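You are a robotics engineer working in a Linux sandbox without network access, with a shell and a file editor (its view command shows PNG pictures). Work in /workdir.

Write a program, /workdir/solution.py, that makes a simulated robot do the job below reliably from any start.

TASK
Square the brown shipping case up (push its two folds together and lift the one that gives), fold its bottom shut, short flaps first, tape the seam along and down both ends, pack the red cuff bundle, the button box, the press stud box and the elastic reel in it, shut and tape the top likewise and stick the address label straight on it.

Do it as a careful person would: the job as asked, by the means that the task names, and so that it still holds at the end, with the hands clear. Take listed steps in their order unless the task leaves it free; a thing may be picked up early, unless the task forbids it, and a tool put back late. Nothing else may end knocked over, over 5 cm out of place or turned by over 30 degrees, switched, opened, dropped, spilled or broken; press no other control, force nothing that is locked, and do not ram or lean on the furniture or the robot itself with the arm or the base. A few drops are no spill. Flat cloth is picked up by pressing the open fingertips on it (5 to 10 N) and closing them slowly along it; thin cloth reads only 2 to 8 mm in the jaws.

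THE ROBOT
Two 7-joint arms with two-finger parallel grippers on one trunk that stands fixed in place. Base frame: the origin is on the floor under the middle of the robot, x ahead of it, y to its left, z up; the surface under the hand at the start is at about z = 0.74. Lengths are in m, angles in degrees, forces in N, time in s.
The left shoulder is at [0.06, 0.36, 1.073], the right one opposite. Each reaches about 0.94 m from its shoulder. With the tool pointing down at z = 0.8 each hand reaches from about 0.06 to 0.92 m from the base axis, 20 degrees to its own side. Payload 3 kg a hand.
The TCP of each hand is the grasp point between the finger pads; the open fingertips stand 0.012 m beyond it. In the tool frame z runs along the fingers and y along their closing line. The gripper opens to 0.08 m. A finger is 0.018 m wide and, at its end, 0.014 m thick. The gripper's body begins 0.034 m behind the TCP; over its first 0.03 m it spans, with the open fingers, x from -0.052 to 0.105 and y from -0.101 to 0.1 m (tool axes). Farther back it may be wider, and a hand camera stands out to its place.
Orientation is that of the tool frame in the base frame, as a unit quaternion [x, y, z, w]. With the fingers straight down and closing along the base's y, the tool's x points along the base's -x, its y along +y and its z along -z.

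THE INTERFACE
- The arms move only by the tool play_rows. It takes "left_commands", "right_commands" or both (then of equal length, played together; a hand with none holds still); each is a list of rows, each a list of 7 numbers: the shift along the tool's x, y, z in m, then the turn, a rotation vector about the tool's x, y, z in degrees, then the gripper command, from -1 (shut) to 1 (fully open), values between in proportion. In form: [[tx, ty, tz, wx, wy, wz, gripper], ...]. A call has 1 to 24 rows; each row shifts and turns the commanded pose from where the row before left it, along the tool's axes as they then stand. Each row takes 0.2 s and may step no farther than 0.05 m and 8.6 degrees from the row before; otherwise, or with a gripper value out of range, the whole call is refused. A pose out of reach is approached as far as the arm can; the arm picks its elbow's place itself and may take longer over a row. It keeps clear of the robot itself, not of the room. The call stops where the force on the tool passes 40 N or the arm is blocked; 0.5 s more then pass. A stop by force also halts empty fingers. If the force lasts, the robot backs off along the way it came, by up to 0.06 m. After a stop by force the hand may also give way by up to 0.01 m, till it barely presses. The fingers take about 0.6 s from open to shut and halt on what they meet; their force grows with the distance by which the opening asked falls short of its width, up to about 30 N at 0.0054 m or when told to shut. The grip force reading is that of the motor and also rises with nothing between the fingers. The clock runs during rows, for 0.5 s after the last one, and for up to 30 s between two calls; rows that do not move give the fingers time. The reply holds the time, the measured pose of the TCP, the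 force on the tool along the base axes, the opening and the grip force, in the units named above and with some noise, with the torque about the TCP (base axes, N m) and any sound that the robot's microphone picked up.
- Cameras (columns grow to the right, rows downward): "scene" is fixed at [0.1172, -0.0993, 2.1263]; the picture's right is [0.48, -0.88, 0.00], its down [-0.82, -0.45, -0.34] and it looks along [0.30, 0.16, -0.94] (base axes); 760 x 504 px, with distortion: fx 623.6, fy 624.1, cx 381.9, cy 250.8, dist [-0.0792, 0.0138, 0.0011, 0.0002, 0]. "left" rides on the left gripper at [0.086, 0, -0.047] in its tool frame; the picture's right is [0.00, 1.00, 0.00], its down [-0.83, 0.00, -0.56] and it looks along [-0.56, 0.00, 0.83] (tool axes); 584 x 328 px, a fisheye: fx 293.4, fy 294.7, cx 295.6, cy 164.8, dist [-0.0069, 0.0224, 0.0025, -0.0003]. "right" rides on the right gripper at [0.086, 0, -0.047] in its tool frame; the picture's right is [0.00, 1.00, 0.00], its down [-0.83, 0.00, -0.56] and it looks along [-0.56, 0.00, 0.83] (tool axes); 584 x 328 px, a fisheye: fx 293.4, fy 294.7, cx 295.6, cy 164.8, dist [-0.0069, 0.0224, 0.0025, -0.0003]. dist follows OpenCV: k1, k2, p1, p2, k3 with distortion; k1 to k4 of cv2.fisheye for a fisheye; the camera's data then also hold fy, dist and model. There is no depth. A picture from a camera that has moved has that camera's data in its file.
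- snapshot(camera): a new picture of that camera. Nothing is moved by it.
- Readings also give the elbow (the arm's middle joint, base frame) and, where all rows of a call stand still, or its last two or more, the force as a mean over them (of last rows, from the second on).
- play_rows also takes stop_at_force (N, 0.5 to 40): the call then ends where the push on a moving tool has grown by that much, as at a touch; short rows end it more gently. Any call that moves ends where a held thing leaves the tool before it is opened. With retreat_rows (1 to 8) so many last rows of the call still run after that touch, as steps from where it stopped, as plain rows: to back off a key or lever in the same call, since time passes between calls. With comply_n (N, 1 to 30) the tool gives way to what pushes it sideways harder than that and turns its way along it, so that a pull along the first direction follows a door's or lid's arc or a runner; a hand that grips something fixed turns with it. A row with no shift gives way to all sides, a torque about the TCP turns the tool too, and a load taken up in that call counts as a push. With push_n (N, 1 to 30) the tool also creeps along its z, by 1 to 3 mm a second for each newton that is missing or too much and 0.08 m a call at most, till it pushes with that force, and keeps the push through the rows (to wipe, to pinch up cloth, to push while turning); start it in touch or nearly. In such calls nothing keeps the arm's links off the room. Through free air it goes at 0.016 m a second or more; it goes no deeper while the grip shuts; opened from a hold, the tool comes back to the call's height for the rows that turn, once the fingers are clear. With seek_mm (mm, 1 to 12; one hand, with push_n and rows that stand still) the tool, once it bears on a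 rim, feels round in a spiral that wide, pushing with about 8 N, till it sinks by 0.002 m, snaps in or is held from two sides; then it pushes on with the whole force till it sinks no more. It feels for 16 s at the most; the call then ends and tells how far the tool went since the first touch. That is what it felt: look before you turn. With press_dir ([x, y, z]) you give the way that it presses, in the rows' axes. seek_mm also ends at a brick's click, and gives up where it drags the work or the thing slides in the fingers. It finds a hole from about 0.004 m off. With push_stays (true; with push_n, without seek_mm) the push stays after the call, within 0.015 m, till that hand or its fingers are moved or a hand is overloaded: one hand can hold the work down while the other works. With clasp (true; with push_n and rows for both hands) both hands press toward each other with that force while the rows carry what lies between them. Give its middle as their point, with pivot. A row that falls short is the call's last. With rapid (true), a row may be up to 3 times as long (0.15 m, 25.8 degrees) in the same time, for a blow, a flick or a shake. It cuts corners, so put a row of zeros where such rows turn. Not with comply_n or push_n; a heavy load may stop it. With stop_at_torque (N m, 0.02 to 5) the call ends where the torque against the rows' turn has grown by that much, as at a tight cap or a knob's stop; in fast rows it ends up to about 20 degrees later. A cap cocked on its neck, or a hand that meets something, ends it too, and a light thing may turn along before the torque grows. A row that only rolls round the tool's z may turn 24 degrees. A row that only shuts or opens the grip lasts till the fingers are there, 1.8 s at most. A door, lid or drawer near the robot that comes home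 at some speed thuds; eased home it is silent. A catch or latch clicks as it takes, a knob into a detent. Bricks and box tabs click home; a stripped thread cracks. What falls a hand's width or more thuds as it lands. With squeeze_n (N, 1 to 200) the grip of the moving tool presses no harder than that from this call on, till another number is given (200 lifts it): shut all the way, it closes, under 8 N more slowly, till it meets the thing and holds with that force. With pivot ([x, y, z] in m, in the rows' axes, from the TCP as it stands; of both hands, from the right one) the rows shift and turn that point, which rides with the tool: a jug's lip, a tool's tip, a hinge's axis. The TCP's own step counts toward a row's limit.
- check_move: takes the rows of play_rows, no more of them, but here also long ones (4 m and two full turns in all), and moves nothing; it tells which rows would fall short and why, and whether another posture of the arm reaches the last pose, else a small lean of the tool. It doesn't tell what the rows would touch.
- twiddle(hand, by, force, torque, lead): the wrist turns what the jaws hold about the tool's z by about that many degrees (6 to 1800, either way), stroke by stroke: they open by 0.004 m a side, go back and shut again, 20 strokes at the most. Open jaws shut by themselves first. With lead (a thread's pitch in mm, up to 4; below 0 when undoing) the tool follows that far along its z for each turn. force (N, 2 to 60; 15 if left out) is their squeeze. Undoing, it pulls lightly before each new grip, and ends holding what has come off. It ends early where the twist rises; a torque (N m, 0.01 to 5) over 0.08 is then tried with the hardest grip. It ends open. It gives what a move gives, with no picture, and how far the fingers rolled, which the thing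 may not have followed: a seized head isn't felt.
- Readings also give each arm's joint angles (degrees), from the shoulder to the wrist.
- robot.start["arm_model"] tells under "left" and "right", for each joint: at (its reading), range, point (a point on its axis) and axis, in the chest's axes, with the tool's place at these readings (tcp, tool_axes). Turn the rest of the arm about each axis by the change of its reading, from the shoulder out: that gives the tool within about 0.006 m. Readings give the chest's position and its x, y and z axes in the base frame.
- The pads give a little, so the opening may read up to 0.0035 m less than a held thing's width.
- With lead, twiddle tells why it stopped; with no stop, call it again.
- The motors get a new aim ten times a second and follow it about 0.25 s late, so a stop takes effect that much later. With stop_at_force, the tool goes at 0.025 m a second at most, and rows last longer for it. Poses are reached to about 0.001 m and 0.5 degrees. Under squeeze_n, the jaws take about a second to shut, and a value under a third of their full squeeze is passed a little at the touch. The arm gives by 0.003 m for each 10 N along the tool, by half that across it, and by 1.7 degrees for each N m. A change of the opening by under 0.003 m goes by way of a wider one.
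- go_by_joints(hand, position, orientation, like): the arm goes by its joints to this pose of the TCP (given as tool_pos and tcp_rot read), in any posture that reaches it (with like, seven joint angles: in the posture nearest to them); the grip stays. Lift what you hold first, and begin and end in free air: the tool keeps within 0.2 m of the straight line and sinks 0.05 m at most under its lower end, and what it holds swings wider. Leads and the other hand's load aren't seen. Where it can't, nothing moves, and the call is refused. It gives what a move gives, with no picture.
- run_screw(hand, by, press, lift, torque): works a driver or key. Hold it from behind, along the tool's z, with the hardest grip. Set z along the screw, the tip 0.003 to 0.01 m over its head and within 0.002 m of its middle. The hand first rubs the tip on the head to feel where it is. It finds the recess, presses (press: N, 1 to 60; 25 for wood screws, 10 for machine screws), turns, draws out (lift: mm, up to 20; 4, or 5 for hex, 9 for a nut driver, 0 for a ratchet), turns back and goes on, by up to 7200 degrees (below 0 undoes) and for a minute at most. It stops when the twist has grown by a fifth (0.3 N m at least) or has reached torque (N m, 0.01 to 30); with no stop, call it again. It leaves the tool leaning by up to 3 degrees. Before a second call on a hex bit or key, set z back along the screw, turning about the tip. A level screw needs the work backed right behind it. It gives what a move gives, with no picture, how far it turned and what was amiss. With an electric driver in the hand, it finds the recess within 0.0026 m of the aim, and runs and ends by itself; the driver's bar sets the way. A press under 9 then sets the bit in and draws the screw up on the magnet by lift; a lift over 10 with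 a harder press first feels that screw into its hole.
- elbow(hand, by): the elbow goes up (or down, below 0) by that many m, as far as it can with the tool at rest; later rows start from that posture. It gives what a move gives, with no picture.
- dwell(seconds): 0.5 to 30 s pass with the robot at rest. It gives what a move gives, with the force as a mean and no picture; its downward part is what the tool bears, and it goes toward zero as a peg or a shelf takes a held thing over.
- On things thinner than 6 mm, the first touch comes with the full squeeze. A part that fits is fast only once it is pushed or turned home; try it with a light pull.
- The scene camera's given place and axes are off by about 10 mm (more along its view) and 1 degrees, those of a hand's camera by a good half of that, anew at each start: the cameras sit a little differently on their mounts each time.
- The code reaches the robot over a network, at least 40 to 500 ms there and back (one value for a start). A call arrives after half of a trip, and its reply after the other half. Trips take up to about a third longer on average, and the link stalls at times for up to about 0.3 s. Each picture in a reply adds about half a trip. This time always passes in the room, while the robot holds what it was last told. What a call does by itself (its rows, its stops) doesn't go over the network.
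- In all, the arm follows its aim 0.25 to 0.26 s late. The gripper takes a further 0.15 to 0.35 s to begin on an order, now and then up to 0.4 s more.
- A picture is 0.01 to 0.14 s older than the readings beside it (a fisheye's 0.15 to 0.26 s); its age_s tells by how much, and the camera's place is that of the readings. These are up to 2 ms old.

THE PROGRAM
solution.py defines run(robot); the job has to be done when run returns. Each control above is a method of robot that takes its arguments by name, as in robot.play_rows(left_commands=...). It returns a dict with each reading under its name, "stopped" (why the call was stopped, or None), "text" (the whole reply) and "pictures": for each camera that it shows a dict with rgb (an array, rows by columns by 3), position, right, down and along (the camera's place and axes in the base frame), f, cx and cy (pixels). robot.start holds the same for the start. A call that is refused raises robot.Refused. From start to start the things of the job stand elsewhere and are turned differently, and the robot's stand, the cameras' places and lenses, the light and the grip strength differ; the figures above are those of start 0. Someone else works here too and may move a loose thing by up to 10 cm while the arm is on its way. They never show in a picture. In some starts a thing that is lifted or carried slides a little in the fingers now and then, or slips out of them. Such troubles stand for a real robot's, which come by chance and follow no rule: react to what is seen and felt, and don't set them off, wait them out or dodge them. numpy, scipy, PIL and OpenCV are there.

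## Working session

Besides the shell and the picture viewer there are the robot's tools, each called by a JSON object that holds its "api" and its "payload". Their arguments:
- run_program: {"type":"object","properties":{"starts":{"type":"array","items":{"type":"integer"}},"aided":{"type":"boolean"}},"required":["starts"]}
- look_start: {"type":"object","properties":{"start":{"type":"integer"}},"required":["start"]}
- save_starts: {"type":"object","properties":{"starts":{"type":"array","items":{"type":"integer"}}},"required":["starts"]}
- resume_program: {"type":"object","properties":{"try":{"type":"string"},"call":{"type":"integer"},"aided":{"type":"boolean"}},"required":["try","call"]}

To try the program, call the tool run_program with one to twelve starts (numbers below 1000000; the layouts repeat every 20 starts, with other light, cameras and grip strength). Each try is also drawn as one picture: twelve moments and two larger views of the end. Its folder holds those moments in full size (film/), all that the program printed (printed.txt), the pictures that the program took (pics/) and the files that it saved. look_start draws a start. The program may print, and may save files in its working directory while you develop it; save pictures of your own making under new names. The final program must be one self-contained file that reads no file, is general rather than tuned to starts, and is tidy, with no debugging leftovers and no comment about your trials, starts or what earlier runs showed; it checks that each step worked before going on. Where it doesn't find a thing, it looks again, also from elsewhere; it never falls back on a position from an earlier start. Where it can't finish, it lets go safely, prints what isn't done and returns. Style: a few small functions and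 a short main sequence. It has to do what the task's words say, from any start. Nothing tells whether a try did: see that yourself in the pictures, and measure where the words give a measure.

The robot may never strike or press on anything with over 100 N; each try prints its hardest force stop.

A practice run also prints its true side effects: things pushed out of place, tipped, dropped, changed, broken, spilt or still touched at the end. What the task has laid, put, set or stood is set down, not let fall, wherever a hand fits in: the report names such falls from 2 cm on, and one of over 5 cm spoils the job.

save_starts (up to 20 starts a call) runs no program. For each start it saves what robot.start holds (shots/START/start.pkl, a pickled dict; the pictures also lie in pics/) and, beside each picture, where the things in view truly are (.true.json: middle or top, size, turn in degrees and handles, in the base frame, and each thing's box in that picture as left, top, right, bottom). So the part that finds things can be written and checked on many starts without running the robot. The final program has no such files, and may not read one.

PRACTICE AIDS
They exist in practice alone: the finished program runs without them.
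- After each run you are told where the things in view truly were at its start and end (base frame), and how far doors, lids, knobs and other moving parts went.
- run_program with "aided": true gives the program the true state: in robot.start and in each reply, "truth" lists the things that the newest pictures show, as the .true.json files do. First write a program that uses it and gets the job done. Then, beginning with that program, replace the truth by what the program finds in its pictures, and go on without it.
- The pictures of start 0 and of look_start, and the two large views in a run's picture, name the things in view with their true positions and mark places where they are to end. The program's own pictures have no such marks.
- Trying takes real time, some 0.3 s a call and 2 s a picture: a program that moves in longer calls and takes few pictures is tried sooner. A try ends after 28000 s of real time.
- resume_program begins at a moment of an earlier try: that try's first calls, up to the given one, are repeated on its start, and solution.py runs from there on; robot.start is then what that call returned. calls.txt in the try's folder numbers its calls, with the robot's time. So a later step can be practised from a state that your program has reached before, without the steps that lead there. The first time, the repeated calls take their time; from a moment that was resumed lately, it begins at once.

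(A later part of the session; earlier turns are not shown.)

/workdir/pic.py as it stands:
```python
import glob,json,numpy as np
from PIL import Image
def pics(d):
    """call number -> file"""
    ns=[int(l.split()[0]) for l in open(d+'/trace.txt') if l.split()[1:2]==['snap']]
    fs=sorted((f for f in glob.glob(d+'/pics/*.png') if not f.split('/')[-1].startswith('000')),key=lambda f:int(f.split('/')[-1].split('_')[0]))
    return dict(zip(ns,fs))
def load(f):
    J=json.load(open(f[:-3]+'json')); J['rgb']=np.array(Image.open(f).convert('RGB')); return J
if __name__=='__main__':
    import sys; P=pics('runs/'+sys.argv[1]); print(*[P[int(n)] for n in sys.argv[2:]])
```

```bash
cd /workdir && cat src/e_plan.py src/f_bench.py src/z_dev.py; cat mk
```

```text
# ---------------------------------------------------------------- choosing where to work

HAND_BALLS = vec([0, -.04, 0, .016], [0, .04, 0, .016], [-.035, 0, -.06, .024], [0, 0, -.13, .05], [0, 0, -.21, .075],
                 *[[0, y, -.062, .031] for y in (-.072, -.036, 0, .036, .072)],
                 *[[*corner, .008] for corner in brick((.082, .105), (-.011, .011), (-.075, -.052))])
BULK = [(TRAY, brick((-.1, .1), (-.135, .135), (-.1, .018))),
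        (LABEL, brick((-.057, .087), (-.06, .06), (-.1, .077))),
        (GUN, brick((-.153, 0), (-.03, -.005), (-.1, .047))),
        (GUN, np.vstack([drum(.036, .0095, .056, (-.1, .054)), drum(.1415, -.0505, .014, (-.1, .054))])),
        (LEAFLET, np.vstack([brick((0, .25), (-.21, .21), (0,)), brick((.15, .16), (-.21, .21), (.265,))])),
        (REEL, drum(0, 0, .0265, (0, .048))), *[(item, item.solids[0]) for item in (CUFFS, BUTTONS, STUDS)]]
BODY = [brick((-.2, .14), (-.3, .3), (0, 1.3)), *[brick((0, .23), (.25 * side, .47 * side), (.85, 1.25)) for side in (1, -1)]]
ERRANDS = {GUN: [GUN_ROLLER @ gun_grip()], LABEL: peeling()}
NOTHING = vec([0, 0, 9])


def balls(ways):
    poses = np.array([T for way in ways.values() for T in way])
    centres = np.einsum('nij,kj->nki', poses[:, :3, :3], HAND_BALLS[:, :3]) + poses[:, None, :3, 3]
    return centres.reshape(-1, 3), np.tile(HAND_BALLS[:, 3], len(poses))


def arm_line(hand, way):
    """Points along each pose's arm from the wrist back to the elbow, with the elbow up."""
    poses, shoulder = np.array(way), SHOULDER[hand]
    flange, top = (poses[:, :3, 3] - back * poses[:, :3, 2] for back in (.15, .22))
    ahead = (top - shoulder) * (1, 1, 0)
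    wrist = top - .088 * ahead / np.linalg.norm(ahead, axis=1)[:, None]
    reach = np.linalg.norm(wrist - shoulder, axis=1)[:, None]
    along = (reach ** 2 - .047) / (2 * reach)
    elbow = shoulder + (wrist - shoulder) * along / reach + UP * np.sqrt(np.maximum(.107 - along ** 2, 0))
    return np.stack([flange, top, *[wrist + share * (elbow - wrist) for share in (0, .15, .3, .45, .6, .8)]], 1)


def elbow_room(ways):
    if len(ways) < 2:
        return 1
    left, right = (arm_line(hand, ways[hand]) for hand in HANDS)
    radii = vec(.055, .08, .09, .095, .095, .095, .09, .08)
    return (np.linalg.norm(left[:, :, None] - right[:, None], axis=3) - radii - radii[:, None]).min()


def room(obstacles, centres, radii=0):
    return min((((centres @ planes[:, :3].T + planes[:, 3]).max(1) - radii).min() for planes in obstacles), default=1)


def skeleton(solids):
    """Points at the corners and along the edges of some bricks."""
    return np.vstack([*solids, edge_points(solids)[0][:, 3:-1:3].reshape(-1, 3)])


def merit(margin):
    """A margin (degrees, or 600 for each metre) is worth having up to a point, and a slim one counts heavily."""
    return min(margin, 16) - 3 * max(0, 6 - margin)


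def best(options, obstacles):
    """Of options (choice, cost, list of ways, points of the load), the one that leaves the arms most freedom."""
    bounds = []
    for _, cost, moves, load in options:
        free = min(room(obstacles, load), *[min(room(obstacles, *balls(ways)), elbow_room(ways)) for ways in moves])
        bounds.append(merit(600 * free) - cost)
    winner, score = None, -99
    for k in np.argsort(bounds)[::-1][:250]:
        choice, cost, moves, _ = options[k]
        worth = bounds[k]
        for hand, way in [pair for ways in moves for pair in ways.items()]:
            if worth > score:
                worth = min(worth, merit(ease(hand, [raised(hand, way[0]), *way])[0]) - cost)
        if worth > score:
            winner, score = choice, worth
    return winner, score


def best_spot(frames, option, steps, obstacles):
    """The frame with the best option(frame); where room is short, it is then sought by half and quarter steps."""
    frame, score = best([o for o in map(option, frames) if o], obstacles)
    for share in (.5, .25, .25):
        if frame is not None and score < 6:
            nudges = {tuple(share * np.multiply(steps, signs)) for signs in itertools.product((-1, 0, 1), repeat=3)}
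            frame, score = best([o for o in (option(spot(*planar(frame) + nudge)) for nudge in nudges) if o], obstacles)
    check(score > -40, 'there is no room for the case')
    return frame


# ---------------------------------------------------------------- knowing where things are, and moving the case

def unlike(one, other):
    """How far two places of the case are apart; half a turn makes no difference."""
    return apart(one, other)[0] + .11 * abs(sind(yaw_of(one) - yaw_of(other)))


class Bench:
    """What is known of the things on the table."""

    def __init__(self, arms):
        self.arms, self.place, self.edge, self.gun_home, self.taped = arms, {}, None, None, None
        self.sought, self.packed = [FLAT, GUN, LABEL, TRAY, LEAFLET, *ITEMS], {}
        self.case, self.top, self.skew, self.flaps, self.shunned = None, INVERTED, 0, {SHORT: 0, LONG: 0}, []

    def obstacles(self):
        solids = [put(self.place[thing], solid) for thing, solid in BULK if thing in self.place]
        return [ConvexHull(solid).equations for solid in BODY + solids]

    def missing(self):
        return [thing for thing in self.sought if thing not in self.place]

    def forget(self, *things):
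        self.place = {thing: frame for thing, frame in self.place.items() if thing not in things}

    def done_with(self, thing):
        self.forget(thing)
        self.sought.remove(thing)

    def survey(self):
        """Finds all whose place is not known; looks again from other places for what is missed."""
        arms, views = self.arms, []
        for numbers in ((0, 1, 2), (3, 4, 5)):
            if not self.missing():
                return
            arms.swing({hand: [overview(hand, k) for k in numbers] for hand in HANDS})
            for k in numbers:
                arms.move({hand: [overview(hand, k)] for hand in HANDS})
                views += arms.look(*HANDS)
            if not arms.mounts:
                arms.tables = {hand: table_colour([v for v in views if v.hand == hand]) for hand in HANDS}
                arms.mounts = calibrate(views, arms.tables)
                views = [v.correct(arms.mounts[v.hand], arms.tables[v.hand]) for v in views]
                self.edge = front_edge(views)
            for thing in self.missing():
                self.find(views, thing)
        check(not self.missing(), 'I cannot find the ' + ', '.join(thing.name for thing in self.missing()))

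    def find(self, views, thing):
        """Items are sought in the tray and on the way from there to the case, away from what looks alike."""
        def allowed(grid):
            if thing not in ITEMS:
                return grid[..., 0] > self.edge
            middles = [self.place[TRAY]] + [self.case] * (self.top == UPRIGHT)
            known, others = {**self.place, **self.packed}, {GUN: .17, LABEL: .1, **{item: .04 for item in ITEMS if thing is REEL}}
            return (np.any([near(middle, .26)(grid) for middle in middles], 0)
                    & ~np.any([near(known[other], others[other])(grid) for other in others if other in known], 0))
        hands = ['right'] if thing in (GUN, LABEL) else HANDS if thing in (FLAT, LEAFLET) else ['left']
        if thing not in ITEMS or TRAY in self.place:
            frame = locate([v for v in views if v.hand in hands], thing, allowed)
            if frame is not None:
                self.place[thing] = frame

    def still_there(self, thing, views):
        """Things get moved; one that is no longer in its place is forgotten."""
        frame, tint = refit(views, thing, self.place[thing])
        if tint > thing.least and apart(frame, self.place[thing])[0] < .015:
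            return frame
        self.forget(thing, *[TRAY, *ITEMS] * (thing is TRAY or thing in ITEMS))

    def confirm(self, thing, *hands):
        """Looks again from close by."""
        frame = self.still_there(thing, self.arms.look(*hands))
        check(frame is not None, f'the {thing.name} is not where I saw it')
        self.place[thing] = frame
        return frame

    def look_round(self):
        """Makes sure of what stands on either side of the case."""
        self.arms.swing({hand: [overview(hand, 0)] for hand in HANDS})
        for thing, view in zip((TRAY, GUN), self.arms.look(*HANDS)):
            self.still_there(thing, [view])
        self.survey()

    def outline(self, frame=np.eye(4), skew=None):
        return case_solids(frame, self.top, skew or self.skew, self.flaps[SHORT], self.flaps[LONG])

    def find_case(self, pair=None, ways=None):
        """Brings the hands over two opposite sides of the standing case, ready for ways(frame), and measures it."""
        for higher in (0, .05, 0, .1, 0):
            before, height = self.case, self.top + higher
            over = viewing(shift(before[:3, 3]), LONG, height) if pair is None else viewing(before, pair, height)
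            self.arms.swing(joined(over, ways(before)) if ways else over)
            if self.measure(self.arms.look(*HANDS)) and apart(before, self.case)[0] < .03:
                return
        raise Trouble('I cannot make out the case')

    def measure(self, views):
        """Fits the case's edges, from its last place and from where its colour is; true if the result is clear."""
        known, taped = vec(*planar(self.case), self.skew), self.flaps[LONG] == 90
        rough = fit(views, card, lambda x: self.outline(spot(*x[:3]), x[3]), known, (.01, .01, 4, 12 * (abs(self.skew - 90) > 15)), .08)[0]
        fits = [fit_edges(views, lambda x: case_solids(spot(*x[:3]), self.top, x[3], x[4:6], x[6:]),
                          vec(*start, *np.repeat([self.flaps[SHORT], self.flaps[LONG]], 2)), (.004, .004, 2, 3, *[.1 if taped else 6] * 4))
                for start in (known, rough)]
        (other, dull), (x, sharp) = sorted(fits, key=lambda found: found[1])
        self.case, good = spot(*x[:3]), sharp > .33 and (sharp > dull + .08 or np.hypot(*(x - other)[:2]) < .012)
        if good:
            self.skew = x[3]
        if good and not taped:
            self.flaps = {SHORT: x[4:6].mean(), LONG: x[6:].mean()}
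        return good

    def spot_for(self, moves, yaws, load, fetched=None):
        """The best spot for the case for moves(frame), if need be where it is now."""
        def option(frame):
            distance, angle = apart(frame, self.case)
            angle = min(angle, 180 - angle)
            if put(frame, brick((-.11, .11), (-.075, .075), (0,)))[:, 0].min() > self.edge + .005:
                effort = 4 * (distance + angle > 1e-3) + 10 * distance + angle / 45
                effort += 30 * any(unlike(frame, other) < .03 for other in self.shunned)
                return frame, effort + 250 * overhang(put(frame, load)) + 600 * hindrance(frame), moves(frame), put(frame, load)

        def overhang(points):
            """How far the upright case reaches into the room that a hand needs over the items."""
            items = [self.place[item][:3, 3] for item in ITEMS if item in self.place and self.top == UPRIGHT]
            return max([0] + [.11 - np.hypot(*(points - middle).T[:2]).min() for middle in items])

        def hindrance(frame):
            """How far the case is in the way of the hand that fetches a thing."""
            if fetched is None:
                return 0
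            return max(0, .03 - room(hull, *balls({'right': [inv(frame) @ self.place[fetched] @ T for T in ERRANDS[fetched]]})))
        self.look_round()
        hull, middle = [ConvexHull(load).equations], (self.place[TRAY][1, 3] + self.place[GUN][1, 3]) / 2
        frames = [spot(self.edge + x, middle + y, yaw) for x in np.arange(.1, .35, .04) for y in np.arange(-.18, .19, .04) for yaw in yaws]
        return best_spot(frames + [self.case, self.case @ turn(UP, 180)], option, (.04, .04, 15), self.obstacles())

    def settle(self, moves, yaws, load, fetched=None):
        """Carries the case to a spot that suits moves(frame): by a flap if they stand, else between the hands."""
        def handling(frame):
            return joined(viewing(frame, LONG, self.top), paired(frame, LONG, [clasping(self.top - .027, .03)]))
        goal = self.spot_for(lambda frame: [*moves(frame), handling(frame)], yaws, skeleton(load), fetched)
        if unlike(goal, self.case) > 1e-4:
            (self.carry_by_flap if abs(self.flaps[LONG]) < 12 and abs(self.flaps[SHORT]) < 30 else self.carry_by_walls)(goal)
        self.case = goal

    def route(self, start, end):
        """The frames that a long side passes; the case turns on the way, or at one end if there is more room."""
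        move, obstacles, load = shift(end[:3, 3] - start[:3, 3]), self.obstacles(), skeleton(self.outline(turn(UP, LONG)))
        routes = [[start] + [frame for a, b in zip(stops, stops[1:]) for frame in blend(a, b, count(a, b, .02, 5))]
                  for stops in ([start, end], [start, move @ start, end], [start, inv(move) @ end, end])]
        return max(routes, key=lambda frames: min(.012, *[room(obstacles, put(frame, load)) for frame in frames]))

    def carry_by_walls(self, goal):
        arms, height = self.arms, self.top - .027

        def ways(frame, off, up=0):
            return paired(frame, LONG, [clasping(height + up, off)])
        self.find_case(LONG, lambda frame: joined(ways(frame, 0), ways(goal, 0)))
        self.clasp(ways(self.case, .03, .09), ways(self.case, .018), ways(self.case, -.005))
        frames = self.route(*(sides(frame, LONG)['left'] for frame in (self.case, goal)))
        arms.move({hand: [lifted(f, .005) @ turn(UP, side) @ clasping(height, -.005) for f in frames]
                   for hand, side in zip(HANDS, (0, 180))}, step=.021, swivel=5.1)
        self.case = goal
        arms.move(joined(ways(goal, -.005, -.001), ways(goal, .02)), step=.005)
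        arms.move(ways(goal, .04, .15))

    def clasp(self, above, beside, pressed):
        arms = self.arms
        arms.grip = dict.fromkeys(HANDS, 1.)
        arms.move(above)
        arms.move(beside, step=.02, still=3)
        free = arms.force('left') - arms.force('right')
        arms.move(pressed, step=.005, still=3)
        squeeze = (arms.force('left') - arms.force('right') - free) @ sides(self.case, LONG)['left'][:3, 0] / 2
        check(squeeze > 4, 'the hands did not meet the case')

    def carry_by_flap(self, goal):
        def way(hand, side, camera, flip):
            grip = turn(UP, side) @ pinching(self.top, self.skew, 0) @ turn(UP, camera)
            start, end = self.case @ grip, goal @ turn(UP, flip) @ grip
            return {hand: [raised(hand, start), start, lifted(start, .008), lifted(end, .008), end]}
        choices = [(hand, *angles) for hand in HANDS for angles in itertools.product((0, 180), repeat=3)]
        turns = [apart(self.case, goal @ turn(UP, choice[3]))[1] for choice in choices]
        choice = best([(c, a / 30, [way(*c)], NOTHING) for c, a in zip(choices, turns)], self.obstacles())[0]
        check(choice, 'I cannot reach a flap')
        hand, (_, start, *rest) = choice[0], way(*choice)[choice[0]]
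        self.arms.park(*[other for other in HANDS if other != hand])
        self.pinch(hand, start, rest)
        hold = inv(start) @ self.case
        try:
            self.arms.go(hand, *rest, step=.015, swivel=4)
        finally:
            self.case = spot(*planar(self.arms.aim[hand] @ hold))
        self.unpinch(hand)

    def pinch(self, hand, pose, later):
        arms = self.arms
        arms.open(hand, .05)
        arms.swing({hand: [pose, *later]})
        arms.go(hand, lifted(pose, .06))
        arms.go(hand, pose, step=.012)
        check(.0015 < arms.jaws(hand, 0) < .008, 'the fingers missed the flap')

    def unpinch(self, hand):
        held = self.arms.gap(hand)
        self.arms.jaws(hand, .03)
        self.arms.by(hand, .08 * UP)
        check(held > .0015, 'the case slipped from the fingers')

    def let_go(self):
        """Sets down what a hand still holds, and draws both hands back and up."""
        arms = self.arms
        for hand in HANDS:
            if arms.grip[hand] == -1 and arms.gap(hand) > .0015:
                arms.by(hand, (TABLE + .015 - arms.aim[hand][2, 3]) * UP, step=.005, stop_at_force=4)
                arms.jaws(hand, arms.gap(hand) + .015)
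        low = [hand for hand in HANDS if arms.aim[hand][2, 3] < TABLE + self.top + .1]
        if low:
            with contextlib.suppress(OutOfReach):
                arms.move({hand: [arms.aim[hand] @ shift(0, 0, -.05)] for hand in low}, step=.012)
        arms.rise(*HANDS)


# ---------------------------------------------------------------- development only
import builtins, pickle, sys, time, traceback, base64
np.set_printoptions(precision=4, suppress=True, linewidth=170)
TRUTH = {}
def log(*a):
    for name in ('log.txt', 'trace.txt'):
        with open(name, 'a') as f: builtins.print(*a, file=f)
class Spy:
    def __init__(s, robot, n=0):
        s.r, s.start, s.Refused, s.n = robot, robot.start, robot.Refused, n; s.keep(robot.start)
    def keep(s, rep):
        s.last = rep if 't' in rep else s.last
        for t in rep.get('truth') or []: TRUTH[t['name']] = t
        return rep
    def __getattr__(s, name):
        def call(**kw):
            s.n += 1
            try: rep = s.keep(getattr(s.r, name)(**kw))
            except s.Refused as e:
                log('  REFUSED', s.n, name, e, kw.get('hand'), np.round(kw.get('position', 0), 2), np.round(kw.get('like', 0)), s.last.get(kw.get('hand', 'left') + '_joint angles')); raise
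            f = sys._getframe(1); where = []
            while f and f.f_code.co_name != 'run':
                if f.f_code.co_name not in ('move', 'go', 'by', 'look', '<listcomp>', '<dictcomp>', 'spy_find', 'spy_confirm', 'attempt', 'spy_attempt', 'spy_look', 'spy_roll'): where.append(f'{f.f_code.co_name}:{f.f_lineno}')
                f = f.f_back
            if name != 'snapshot':
                with open('joints.pkl', 'ab') as o: pickle.dump((s.n, name, kw, {k: v for k, v in rep.items() if k not in ('pictures', 'truth')}), o)
            extra = [l[:150] for l in rep['text'].split('\n') if (':' not in l[:22] and 'allow a turn' not in l) or l.startswith('heard')]
            with open('trace.txt', 'a') as o:
                if name == 'snapshot':
                    builtins.print(s.n, 'snap', kw['camera'], where[:1], state(rep.get('truth')), file=o)
                else:
                    hs = [h for h in HANDS if h + '_commands' in kw or kw.get('hand') == h or name == 'dwell']
                    builtins.print(s.n, f"{rep['t']:.0f}s", '<'.join(where[:2]), *[f"{h[0]} {np.round(rep[h + '_tool_pos'], 3)} F{np.array(rep[h + '_force'])} T{np.linalg.norm(rep[h + '_ft_torque']):.2f} g{rep[h + '_finger_gap']} m{np.min([np.array(rep[h + '_joint angles']) - np.degrees(LIMITS[:, 0]), np.degrees(LIMITS[:, 1]) - rep[h + '_joint angles']]):.0f}" for h in hs], *extra, file=o)
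            if PEEK and name != 'snapshot':
                T = {}
                for c in PEEK: s.n += 1; T.update({t['name']: t for t in s.r.snapshot(camera=c).get('truth') or []})
                with open('trace.txt', 'a') as o: builtins.print('      peek', state(T.values()), [t['centre'] for n, t in T.items() if n.endswith('back wall')], file=o)
            return rep
        return call
def state(truth):
    s = ''
    for t in truth or []:
        n = t['name']
        if n == 'brown shipping case' or n == 'address label' and t['tilt'] + abs(t['centre'][2] - .815) > .002: s += f" {n[-5:]} {t['centre']} {t['yaw']} {t['tilt']};"
        elif 'now' in t and (abs(t['now']) > 1.5 and 'wall' not in n or 'wall' in n and 'w=' not in s): s += ' ' + ''.join(w[0] if w not in ('back', 'bottom') else w[:2] for w in n.split()[3:]) + f"={t['now']:g}"
    return s
SEEN = []
def spy_look(self, *hands, look=Arms.look):
    TRUTH.clear(); views = look(self, *hands); SEEN[:] = views; return views
Arms.look = spy_look
def true_case():
    W = {n.split()[3]: t for n, t in TRUTH.items() if n.endswith('wall')}; c = TRUTH.get('brown shipping case')
    if c: W['front'] = c
    for a, b in (('front', 'back'), ('left', 'right')):
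        if a in W and b in W: return (np.array(W[a]['centre']) + W[b]['centre']) / 2, c['yaw'] if c else None
    return None, None
def spy_find(self, pair=None, ways=None, find=Bench.find_case):
    before = (self.case, self.top, self.skew, dict(self.flaps))
    try: find(self, pair, ways)
    finally:
        P, yaw = true_case(); err = '' if P is None else f"err {put(inv(self.case), P)[:2] * -1000} " + ('' if yaw is None else f'{(yaw_of(self.case) - yaw + 90) % 180 - 90:.1f}')
        log('  case', planar(self.case), f'skew {self.skew:.0f} flaps {self.flaps[SHORT]:.0f} {self.flaps[LONG]:.0f} moved {apart(before[0], self.case)[0] * 1000:.0f}', err, '|', state(TRUTH.values()).split(';')[-1])
        with open('cases.pkl', 'ab') as f: pickle.dump((before, [(v.hand, v.gap, v.pose, cv2.imencode('.png', v.rgb)[1], v.focal, v.centre, v.lens) for v in SEEN], self.arms.tables, dict(TRUTH)), f)
Bench.find_case = spy_find
def spy_refit(views, thing, frame, refit=refit):
    new, tint = refit(views, thing, frame)
    if len(views) < 3: log(f'  refit {thing.name} tint {tint:.2f}', planar(inv(frame) @ new))
    return new, tint
refit = spy_refit
def spy_best(options, obstacles, best=best):
    t = time.process_time(); w, s = best(options, obstacles); log(f'  best of {len(options)}:', planar(w) if isinstance(w, np.ndarray) else w, f'{s:.0f} cpu {time.process_time() - t:.0f}'); return w, s
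best = spy_best
def dump(bench, k, n):
    a = bench.arms; S = dict(k=k, n=n, place={t.name: T for t, T in bench.place.items()}, sought=[t.name for t in bench.sought],
        bench={key: v for key, v in vars(bench).items() if key not in ('arms', 'place', 'sought', 'packed')}, packed={t.name: T for t, T in bench.packed.items()}, arms={key: v for key, v in vars(a).items() if key not in ('robot', 'now')})
    with open('states.pkl', 'ab') as f: pickle.dump(S, f)
def restore(bench, S):
    N = {t.name: t for t in bench.sought}; bench.place = {N[n]: T for n, T in S['place'].items()}; bench.sought = [N[n] for n in S['sought']]
    bench.packed = {N[n]: T for n, T in S.get('packed', {}).items()}
    vars(bench).update(S['bench']); vars(bench.arms).update(S['arms'])
def inspect(bench):
    a = bench.arms; a.park('left')
    for side in (0, 180):
        T = bench.case @ turn(UP, side) @ shift(.135, 0, bench.top + .17) @ leaning(0)
        try: a.swing({'right': [T]}); a.go('right', T); log('  end view', a.robot.n + 2); a.look('right')
        except Trouble as e: log('  no end view', e)
    a.rise('right')
def spy_roll(self, *places, roll=Taping.roll, **kw):
    h = roll(self, *places, **kw); log('    roll', np.round(places[-1], 3), kw.get('twist', ''), h, 'call', self.arms.robot.n); return h
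Taping.roll = spy_roll
def spy_fit(views, tint, solids, x, steps, slack=.03, f=fit):
    x, t = f(views, tint, solids, x, steps, slack)
    if sys._getframe(1).f_code.co_name != 'refit': log('    fit', sys._getframe(1).f_code.co_name, np.round(x, 3), f'{t:.2f}')
    return x, t
fit = spy_fit
def print(*a):
    e = sys.exc_info()[1]
    log('TROUBLE' if e else 'SAID', *a, [f'{f.name}:{f.lineno}' for f in traceback.extract_tb(e.__traceback__)][1:] if e else '', 'call', ROBOT[0].n)
    builtins.print(*a)
ROBOT = []
def spy_edges(*a, f=fit_edges):
    x, w = f(*a); log('    edges', np.round(x[3:]), f'{w:.2f}'); return x, w
fit_edges = spy_edges
RESUME, LAST, PEEK, ENDS, ALL = None, 99, [], 1, STEPS
def spy_attempt(bench, name, *a, f=attempt):
    k, robot = [s[0] for s in ALL].index(name), ROBOT[0]
    if RESUME and name == STEPS[0][0]: restore(bench, pickle.loads(base64.b64decode(RESUME)))
    dump(bench, k, robot.n); log(f"#{k} {name} (call {robot.n}, t {robot.last['t']:.0f})")
    try:
        ok = f(bench, name, *a)
        if ok and a[0] is tape and ENDS: inspect(bench)
    except Exception: log(traceback.format_exc()); return False
    if ok and name == STEPS[-1][0]: dump(bench, k + 1, robot.n)
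    return ok
attempt = spy_attempt
def run(robot, real=run):
    global STEPS
    S = pickle.loads(base64.b64decode(RESUME)) if RESUME else dict(k=0, n=0)
    robot = Spy(robot, S['n']); ROBOT[:] = [robot]; STEPS = ALL[S['k']:LAST]
    real(robot)
    log('end', robot.n, robot.last['t'], 'grip', robot.last['left_grip_force'], robot.last['right_grip_force'])
    robot.snapshot(camera='scene')
#!/usr/bin/env python3
"""./mk [final] | ./mk [last=N] [from=RUN:step] [add=file]"""
import sys,glob,pickle,base64,ast
o=dict(a.split('=',1) if '=' in a else (a,1) for a in sys.argv[1:])
s=''.join(open(f).read() for f in sorted(glob.glob('/workdir/src/*.py')) if 'final' not in o or 'z_dev' not in f)
if 'last' in o: s+=f"LAST = {o['last']}\n"
if 'from' in o:
    r,k=o['from'].split(':'); f=open(f'/workdir/runs/{r}/states.pkl','rb')
    while True:
        S=pickle.load(f)
        if S['k']==int(k): break
    s+=f"RESUME = {base64.b64encode(pickle.dumps(S))!r}\n"; print('resume',r,'call',S['n'])
if 'peek' in o: s+=f"PEEK = {o['peek'].split(',')}\n"
if 'add' in o: s+=open(o['add']).read()
ast.parse(s); open('/workdir/solution.py','w').write(s); print(len(s.split('\n')),'lines')
```

```bash
cd /workdir && ./mk && grep -n "" runs/055_start127/log.txt | sed -n '/pack the red/,$p' | cut -c1-220 | head -60; ./show 055_start127 335 470 230 | head -120
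```

```text
1809 lines
120:#6 pack the red cuff bundle (call 339, t 802)
121:  best of 2: 180 -7 cpu 0
122:  refit red cuff bundle tint 0.59 [-0.0005  0.0007  0.    ]
123:TROUBLE Trying to pack the red cuff bundle: the fingers came down on something ['pack:1560', 'pick:1535', 'check:26'] call 346
124:    fit measure [  0.512  -0.213 -38.125  89.375] 0.78
125:    edges [ 89. -60. -61. -70. -70.] 0.55
126:    edges [ 89. -60. -60. -70. -70.] 0.55
127:  case [  0.5179  -0.2082 -34.625 ] skew 89 flaps -60 -70 moved 0  | 
128:  best of 2: 180 -15 cpu 0
129:  refit red cuff bundle tint 0.58 [0.001  0.0006 0.25  ]
130:TROUBLE Trying to pack the red cuff bundle: the fingers came down on something ['pack:1560', 'pick:1535', 'check:26'] call 376
131:    fit measure [  0.512  -0.213 -38.375  89.375] 0.76
132:    edges [ 89. -61. -60. -70. -70.] 0.55
133:    edges [ 89. -61. -60. -70. -70.] 0.55
134:  case [  0.5179  -0.2077 -34.625 ] skew 89 flaps -60 -70 moved 1  | 
135:  best of 2: 180 -14 cpu 0
136:  refit red cuff bundle tint 0.58 [0.0013 0.0016 1.    ]
137:TROUBLE Trying to pack the red cuff bundle: the fingers came down on something ['pack:1560', 'pick:1535', 'check:26'] call 406
138:    fit measure [  0.512  -0.212 -38.125  89.375] 0.74
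139:    edges [ 90. -61. -60. -70. -70.] 0.55
140:    edges [ 89. -61. -60. -70. -70.] 0.55
141:  case [  0.5174  -0.2077 -34.625 ] skew 90 flaps -60 -70 moved 0  | 
142:  best of 2: 180 -14 cpu 0
143:  refit red cuff bundle tint 0.58 [0.0013 0.001  1.75  ]
144:TROUBLE Trying to pack the red cuff bundle: the fingers came down on something ['pack:1560', 'pick:1535', 'check:26'] call 436
145:    fit measure [  0.511  -0.213 -38.5    89.75 ] 0.75
146:    edges [ 90. -61. -60. -70. -70.] 0.55
147:    edges [ 90. -61. -60. -70. -70.] 0.55
148:  case [  0.5174  -0.2077 -34.625 ] skew 90 flaps -61 -70 moved 0  | 
149:  best of 2: 180 -14 cpu 0
150:  refit red cuff bundle tint 0.58 [0.001  0.0003 1.125 ]
151:TROUBLE Trying to pack the red cuff bundle: the fingers came down on something ['pack:1560', 'pick:1535', 'check:26'] call 466
152:SAID Not done: pack the red cuff bundle, pack the button box, pack the press stud box, pack the elastic reel, fold the top shut, tape the top, stick the address label on  call 469
153:end 469 1037.8 grip 0.0 25.2
335 799s by_joints:533 l [ .519 -.074 1.11 ] F[.4 .5 .2] T.06 g.0 m64
336 801s by_joints:533 r [ .519 -.344 1.11 ] F[-.7 -.3 .6] T.05 g.0003 m43
337 802s find_case:988 l [ .519 -.074 1.11 ] F[ .6 -.2 -1. ] T.02 g.0 m64 r [ .519 -.344 1.11 ] F[.5 .3 .1] T.04 g.0003 m43
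338 snap left ['find_case:988'] 
339 snap right ['find_case:988'] 
340 807s by_joints:533 r [ .45 -.52 1.14] F[ .3 -1. .4] T.02 g.0003 m40
341 809s by_joints:533 l [.611 .139 1.111] F[-.6 1.2 .2] T.02 g.0 m38
342 811s pick:1530 l [.621 .134 .856] F[.4 .6 .3] T.04 g.0664 m52
343 812s confirm:967 l [.62 .134 .855] F[-.2 -.2 -1.3] T.01 g.0664 m53
344 snap left ['confirm:967'] 
345 814s pick:1533 l [.62 .137 .81 ] F[-.1 -.4 -.1] T.01 g.0664 m53
346 816s pick:1535 l [.62 .136 .795] F[-.1 .6 1.3] T.02 g.0664 m52 touch@5
347 818s let_go:1115 l [.641 .132 .841] F[-.2 .4 -.2] T.01 g.0664 m46
348 820s rise:526 l [.612 .141 1.109] F[ .5 .4 -1.3] T.05 g.0664 m38
349 823s by_joints:533 r [ .518 -.343 1.11 ] F[ .1 -.7 . ] T.04 g.0003 m43
350 826s by_joints:533 l [ .518 -.073 1.11 ] F[-.5 .9 .6] T.04 g.0664 m65
351 827s find_case:988 l [ .518 -.073 1.11 ] F[ .4 .3 -.6] T.03 g.0664 m65 r [ .518 -.343 1.11 ] F[ .4 -1. -.6] T.02 g.0003 m43
352 snap left ['find_case:988'] 
353 snap right ['find_case:988'] 
354 832s by_joints:533 l [.45 .52 1.14] F[-.5 .3 .4] T.01 g.0664 m40
355 834s by_joints:533 r [ .45 -.52 1.14] F[ .9 -.2 -.7] T.02 g.0003 m40
356 836s by_joints:533 r [ .452 -.22 1.194] F[ .5 .5 -.4] T.01 g.0003 m57
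357 838s by_joints:533 l [.453 .219 1.194] F[-1.2 -.3 -.3] T.02 g.0664 m57
358 839s survey:932 l [.452 .219 1.193] F[ .2 .2 -.2] T.04 g.0664 m57 r [ .452 -.22 1.194] F[-.3 -.1 .7] T.02 g.0003 m57
359 840s survey:933 l [.452 .219 1.193] F[-.6 -.1 -.4] T.01 g.0664 m57 r [ .452 -.22 1.194] F[ 1.5 .7 -.4] T.01 g.0003 m57
360 snap left ['survey:933'] 
361 snap right ['survey:933'] 
362 844s survey:932 l [.55 .322 1.199] F[ 1.1 -.7 -.7] T.03 g.0664 m61 r [ .55 -.322 1.2 ] F[-.6 .5 .1] T.06 g.0003 m61
363 846s survey:933 l [.55 .322 1.199] F[-.6 .8 -.2] T.05 g.0664 m61 r [ .55 -.322 1.2 ] F[ .7 -.1 .5] T.06 g.0003 m61
364 snap left ['survey:933'] 
365 snap right ['survey:933'] 
366 850s survey:932 l [.676 .21 1.187] F[-.2 .7 .8] T.03 g.0664 m58 r [ .676 -.207 1.187] F[-.3 .3 -.8] T.05 g.0003 m59
367 852s survey:933 l [.676 .21 1.187] F[ .8 -.2 -.8] T.02 g.0664 m59 r [ .676 -.207 1.188] F[.4 .8 . ] T.03 g.0003 m59
368 snap left ['survey:933'] 
369 snap right ['survey:933'] 
370 857s by_joints:533 r [ .45 -.52 1.14] F[.1 .7 .6] T.03 g.0003 m41
371 862s by_joints:533 l [.591 .124 1.11 ] F[-.5 .9 1. ] T.02 g.0664 m42
372 864s pick:1530 l [.593 .123 .856] F[ .7 -1.1 .3] T.03 g.0664 m59
373 865s confirm:967 l [.593 .123 .856] F[-.5 . -.4] T.02 g.0664 m59
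374 snap left ['confirm:967'] 
375 867s pick:1533 l [.592 .123 .812] F[-.5 -.7 -.4] T.04 g.0664 m59
376 870s pick:1535 l [.593 .123 .784] F[-1. . -.2] T.03 g.0664 m56 touch@6
377 871s let_go:1115 l [.613 .12 .829] F[-.3 .4 -.1] T.02 g.0664 m53
378 874s rise:526 l [.604 .124 1.108] F[-.1 .9 -.3] T.03 g.0664 m39
379 876s by_joints:533 r [ .518 -.343 1.11 ] F[.3 .1 .5] T.02 g.0003 m43
380 879s by_joints:533 l [ .518 -.074 1.11 ] F[-.8 -.2 .7] T.03 g.0664 m65
381 880s find_case:988 l [ .518 -.073 1.11 ] F[ . . -.2] T.03 g.0664 m65 r [ .518 -.343 1.11 ] F[ .3 -.2 -.7] T.04 g.0003 m43
382 snap left ['find_case:988'] 
383 snap right ['find_case:988'] 
384 884s by_joints:533 l [.45 .52 1.14] F[-.2 .1 . ] T.04 g.0664 m40
385 887s by_joints:533 r [ .449 -.52 1.14 ] F[ 1.1 .1 -.2] T.01 g.0003 m40
386 889s by_joints:533 r [ .452 -.22 1.194] F[ .2 -.3 .6] T.06 g.0003 m57
387 891s by_joints:533 l [.452 .22 1.194] F[.4 .4 .5] T.02 g.0664 m57
388 892s survey:932 l [.452 .22 1.194] F[-.1 . .2] T.04 g.0664 m57 r [ .452 -.22 1.194] F[.6 .7 .1] T.04 g.0003 m57
389 894s survey:933 l [.452 .22 1.194] F[-1.1 .2 -.4] T.02 g.0664 m57 r [ .452 -.22 1.194] F[ .2 -.2 .9] T.05 g.0003 m57
390 snap left ['survey:933'] 
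391 snap right ['survey:933'] 
392 898s survey:932 l [.549 .322 1.2 ] F[ . -1.1 .1] T.03 g.0664 m61 r [ .55 -.323 1.2 ] F[-.1 .1 -.1] T.05 g.0003 m61
393 899s survey:933 l [.549 .322 1.2 ] F[ .2 -.2 -.1] T.03 g.0664 m61 r [ .55 -.323 1.2 ] F[.4 .9 .1] T.03 g.0003 m61
394 snap left ['survey:933'] 
395 snap right ['survey:933'] 
396 903s survey:932 l [.676 .209 1.189] F[ .6 -.3 -.7] T.05 g.0664 m59 r [ .676 -.209 1.188] F[ .4 -.3 -.6] T.05 g.0003 m59
397 904s survey:933 l [.676 .209 1.189] F[-.6 .3 -1.1] T.04 g.0664 m59 r [ .675 -.209 1.188] F[-.4 -.5 -.6] T.00 g.0003 m59
398 snap left ['survey:933'] 
399 snap right ['survey:933'] 
400 910s by_joints:533 r [ .45 -.52 1.14] F[-.4 -.2 .7] T.03 g.0003 m40
401 914s by_joints:533 l [.591 .124 1.11 ] F[ .1 -.4 .2] T.02 g.0664 m43
402 916s pick:1530 l [.591 .124 .857] F[ . -.6 -.3] T.04 g.0664 m60
403 918s confirm:967 l [.591 .125 .857] F[.1 . .4] T.02 g.0664 m60
404 snap left ['confirm:967'] 
405 920s pick:1533 l [.593 .125 .813] F[ . -.6 1. ] T.03 g.0664 m59
406 922s pick:1535 l [.593 .126 .78 ] F[-.9 . .3] T.02 g.0664 m55 touch@6
407 924s let_go:1115 l [.614 .122 .827] F[-.3 -.7 .5] T.03 g.0664 m54
408 926s rise:526 l [.606 .126 1.11 ] F[ . -.1 -.6] T.06 g.0664 m38
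409 929s by_joints:533 r [ .518 -.343 1.11 ] F[-.5 -.1 .6] T.03 g.0003 m43
410 931s by_joints:533 l [ .518 -.073 1.11 ] F[-.7 -.2 .1] T.02 g.0664 m65
411 932s find_case:988 l [ .518 -.073 1.11 ] F[.3 .3 .5] T.04 g.0664 m65 r [ .518 -.343 1.11 ] F[ . -.4 -.6] T.03 g.0003 m43
412 snap left ['find_case:988'] 
413 snap right ['find_case:988'] 
414 938s by_joints:533 l [.451 .519 1.14 ] F[-.5 -.1 -.5] T.03 g.0664 m40
415 940s by_joints:533 r [ .45 -.52 1.14] F[-.3 .2 .8] T.05 g.0003 m40
416 942s by_joints:533 r [ .452 -.22 1.193] F[-.6 -.9 .1] T.07 g.0003 m57
417 945s by_joints:533 l [.452 .22 1.193] F[.6 .8 .5] T.02 g.0664 m57
418 946s survey:932 l [.452 .22 1.193] F[ .1 .1 -.1] T.02 g.0664 m57 r [ .452 -.22 1.194] F[-.2 -.6 -.1] T.05 g.0003 m57
419 947s survey:933 l [.452 .22 1.193] F[-.4 -.5 -.6] T.03 g.0664 m57 r [ .452 -.22 1.194] F[ . .5 -.5] T.03 g.0003 m57
420 snap left ['survey:933'] 
421 snap right ['survey:933'] 
422 951s survey:932 l [.55 .323 1.201] F[.5 .7 . ] T.04 g.0664 m61 r [ .549 -.321 1.2 ] F[ .6 -.2 -.3] T.04 g.0003 m61
423 952s survey:933 l [.55 .323 1.201] F[ . -.6 . ] T.03 g.0664 m61 r [ .549 -.321 1.2 ] F[-.2 .3 -1.7] T.01 g.0003 m61
424 snap left ['survey:933'] 
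425 snap right ['survey:933'] 
426 956s survey:932 l [.676 .209 1.188] F[ .3 -.1 -.5] T.05 g.0664 m58 r [ .675 -.209 1.189] F[-.2 .1 1. ] T.08 g.0003 m59
427 958s survey:933 l [.676 .21 1.188] F[ .1 .5 -.6] T.01 g.0664 m59 r [ .675 -.209 1.188] F[-.3 .1 .2] T.02 g.0003 m59
428 snap left ['survey:933'] 
429 snap right ['survey:933'] 
430 963s by_joints:533 r [ .45 -.52 1.139] F[-.3 -.1 -.7] T.06 g.0003 m40
431 968s by_joints:533 l [.591 .124 1.11 ] F[-.6 .9 1.4] T.03 g.0664 m43
432 970s pick:1530 l [.591 .126 .856] F[ .6 -.3 .4] T.05 g.0664 m60
433 971s confirm:967 l [.591 .126 .855] F[ .9 . -.8] T.02 g.0664 m60
434 snap left ['confirm:967'] 
435 973s pick:1533 l [.593 .125 .812] F[.1 .8 .6] T.05 g.0664 m59
436 976s pick:1535 l [.593 .125 .78 ] F[. 1.3 .9] T.07 g.0664 m55 touch@6
437 978s let_go:1115 l [.614 .122 .826] F[-.3 .7 .2] T.06 g.0664 m53
438 981s rise:526 l [.606 .125 1.108] F[.8 .8 . ] T.02 g.0664 m38
439 983s by_joints:533 r [ .518 -.342 1.11 ] F[.4 . .7] T.03 g.0003 m42
440 986s by_joints:533 l [ .518 -.073 1.109] F[ .5 .2 -.7] T.07 g.0664 m65
441 987s find_case:988 l [ .518 -.073 1.109] F[.2 .2 . ] T.04 g.0664 m65 r [ .517 -.343 1.11 ] F[-.1 .3 .4] T.04 g.0003 m42
442 snap left ['find_case:988'] 
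443 snap right ['find_case:988'] 
444 992s by_joints:533 l [.45 .52 1.14] F[ .2 .1 -.5] T.04 g.0664 m40
445 994s by_joints:533 r [ .45 -.52 1.14] F[ .3 -.5 .3] T.03 g.0003 m40
446 996s by_joints:533 r [ .452 -.22 1.194] F[.3 .4 . ] T.03 g.0003 m57
447 999s by_joints:533 l [.452 .221 1.193] F[ .2 .7 -.5] T.02 g.0664 m57
448 1000s survey:932 l [.452 .221 1.193] F[-.1 -.4 -1. ] T.01 g.0664 m57 r [ .453 -.22 1.194] F[ .3 .9 -.6] T.04 g.0003 m57
449 1001s survey:933 l [.452 .221 1.193] F[-.7 1. .2] T.02 g.0664 m57 r [ .453 -.22 1.194] F[-1. -.5 -.5] T.01 g.0003 m57
450 snap left ['survey:933'] 
451 snap right ['survey:933'] 
452 1005s survey:932 l [.55 .323 1.2 ] F[.2 .1 1.1] T.05 g.0664 m61 r [ .55 -.322 1.201] F[-.4 .4 .7] T.04 g.0003 m61
453 1006s survey:933 l [.55 .323 1.2 ] F[.1 .2 .5] T.03 g.0664 m61 r [ .55 -.322 1.2 ] F[ .6 .1 -.1] T.04 g.0003 m61
454 snap left ['survey:933'] 
```

```bash
cd /workdir && python pic.py 055_start127 344 374 404; ls runs/055_start127/film
```

```text
runs/055_start127/pics/392_left.png runs/055_start127/pics/424_left.png runs/055_start127/pics/455_left.png
00_0s.png
01_52s.png
02_89s.png
03_112s.png
04_160s.png
05_237s.png
06_351s.png
07_501s.png
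08_694s.png
09_815s.png
10_958s.png
11_1038s.png
```

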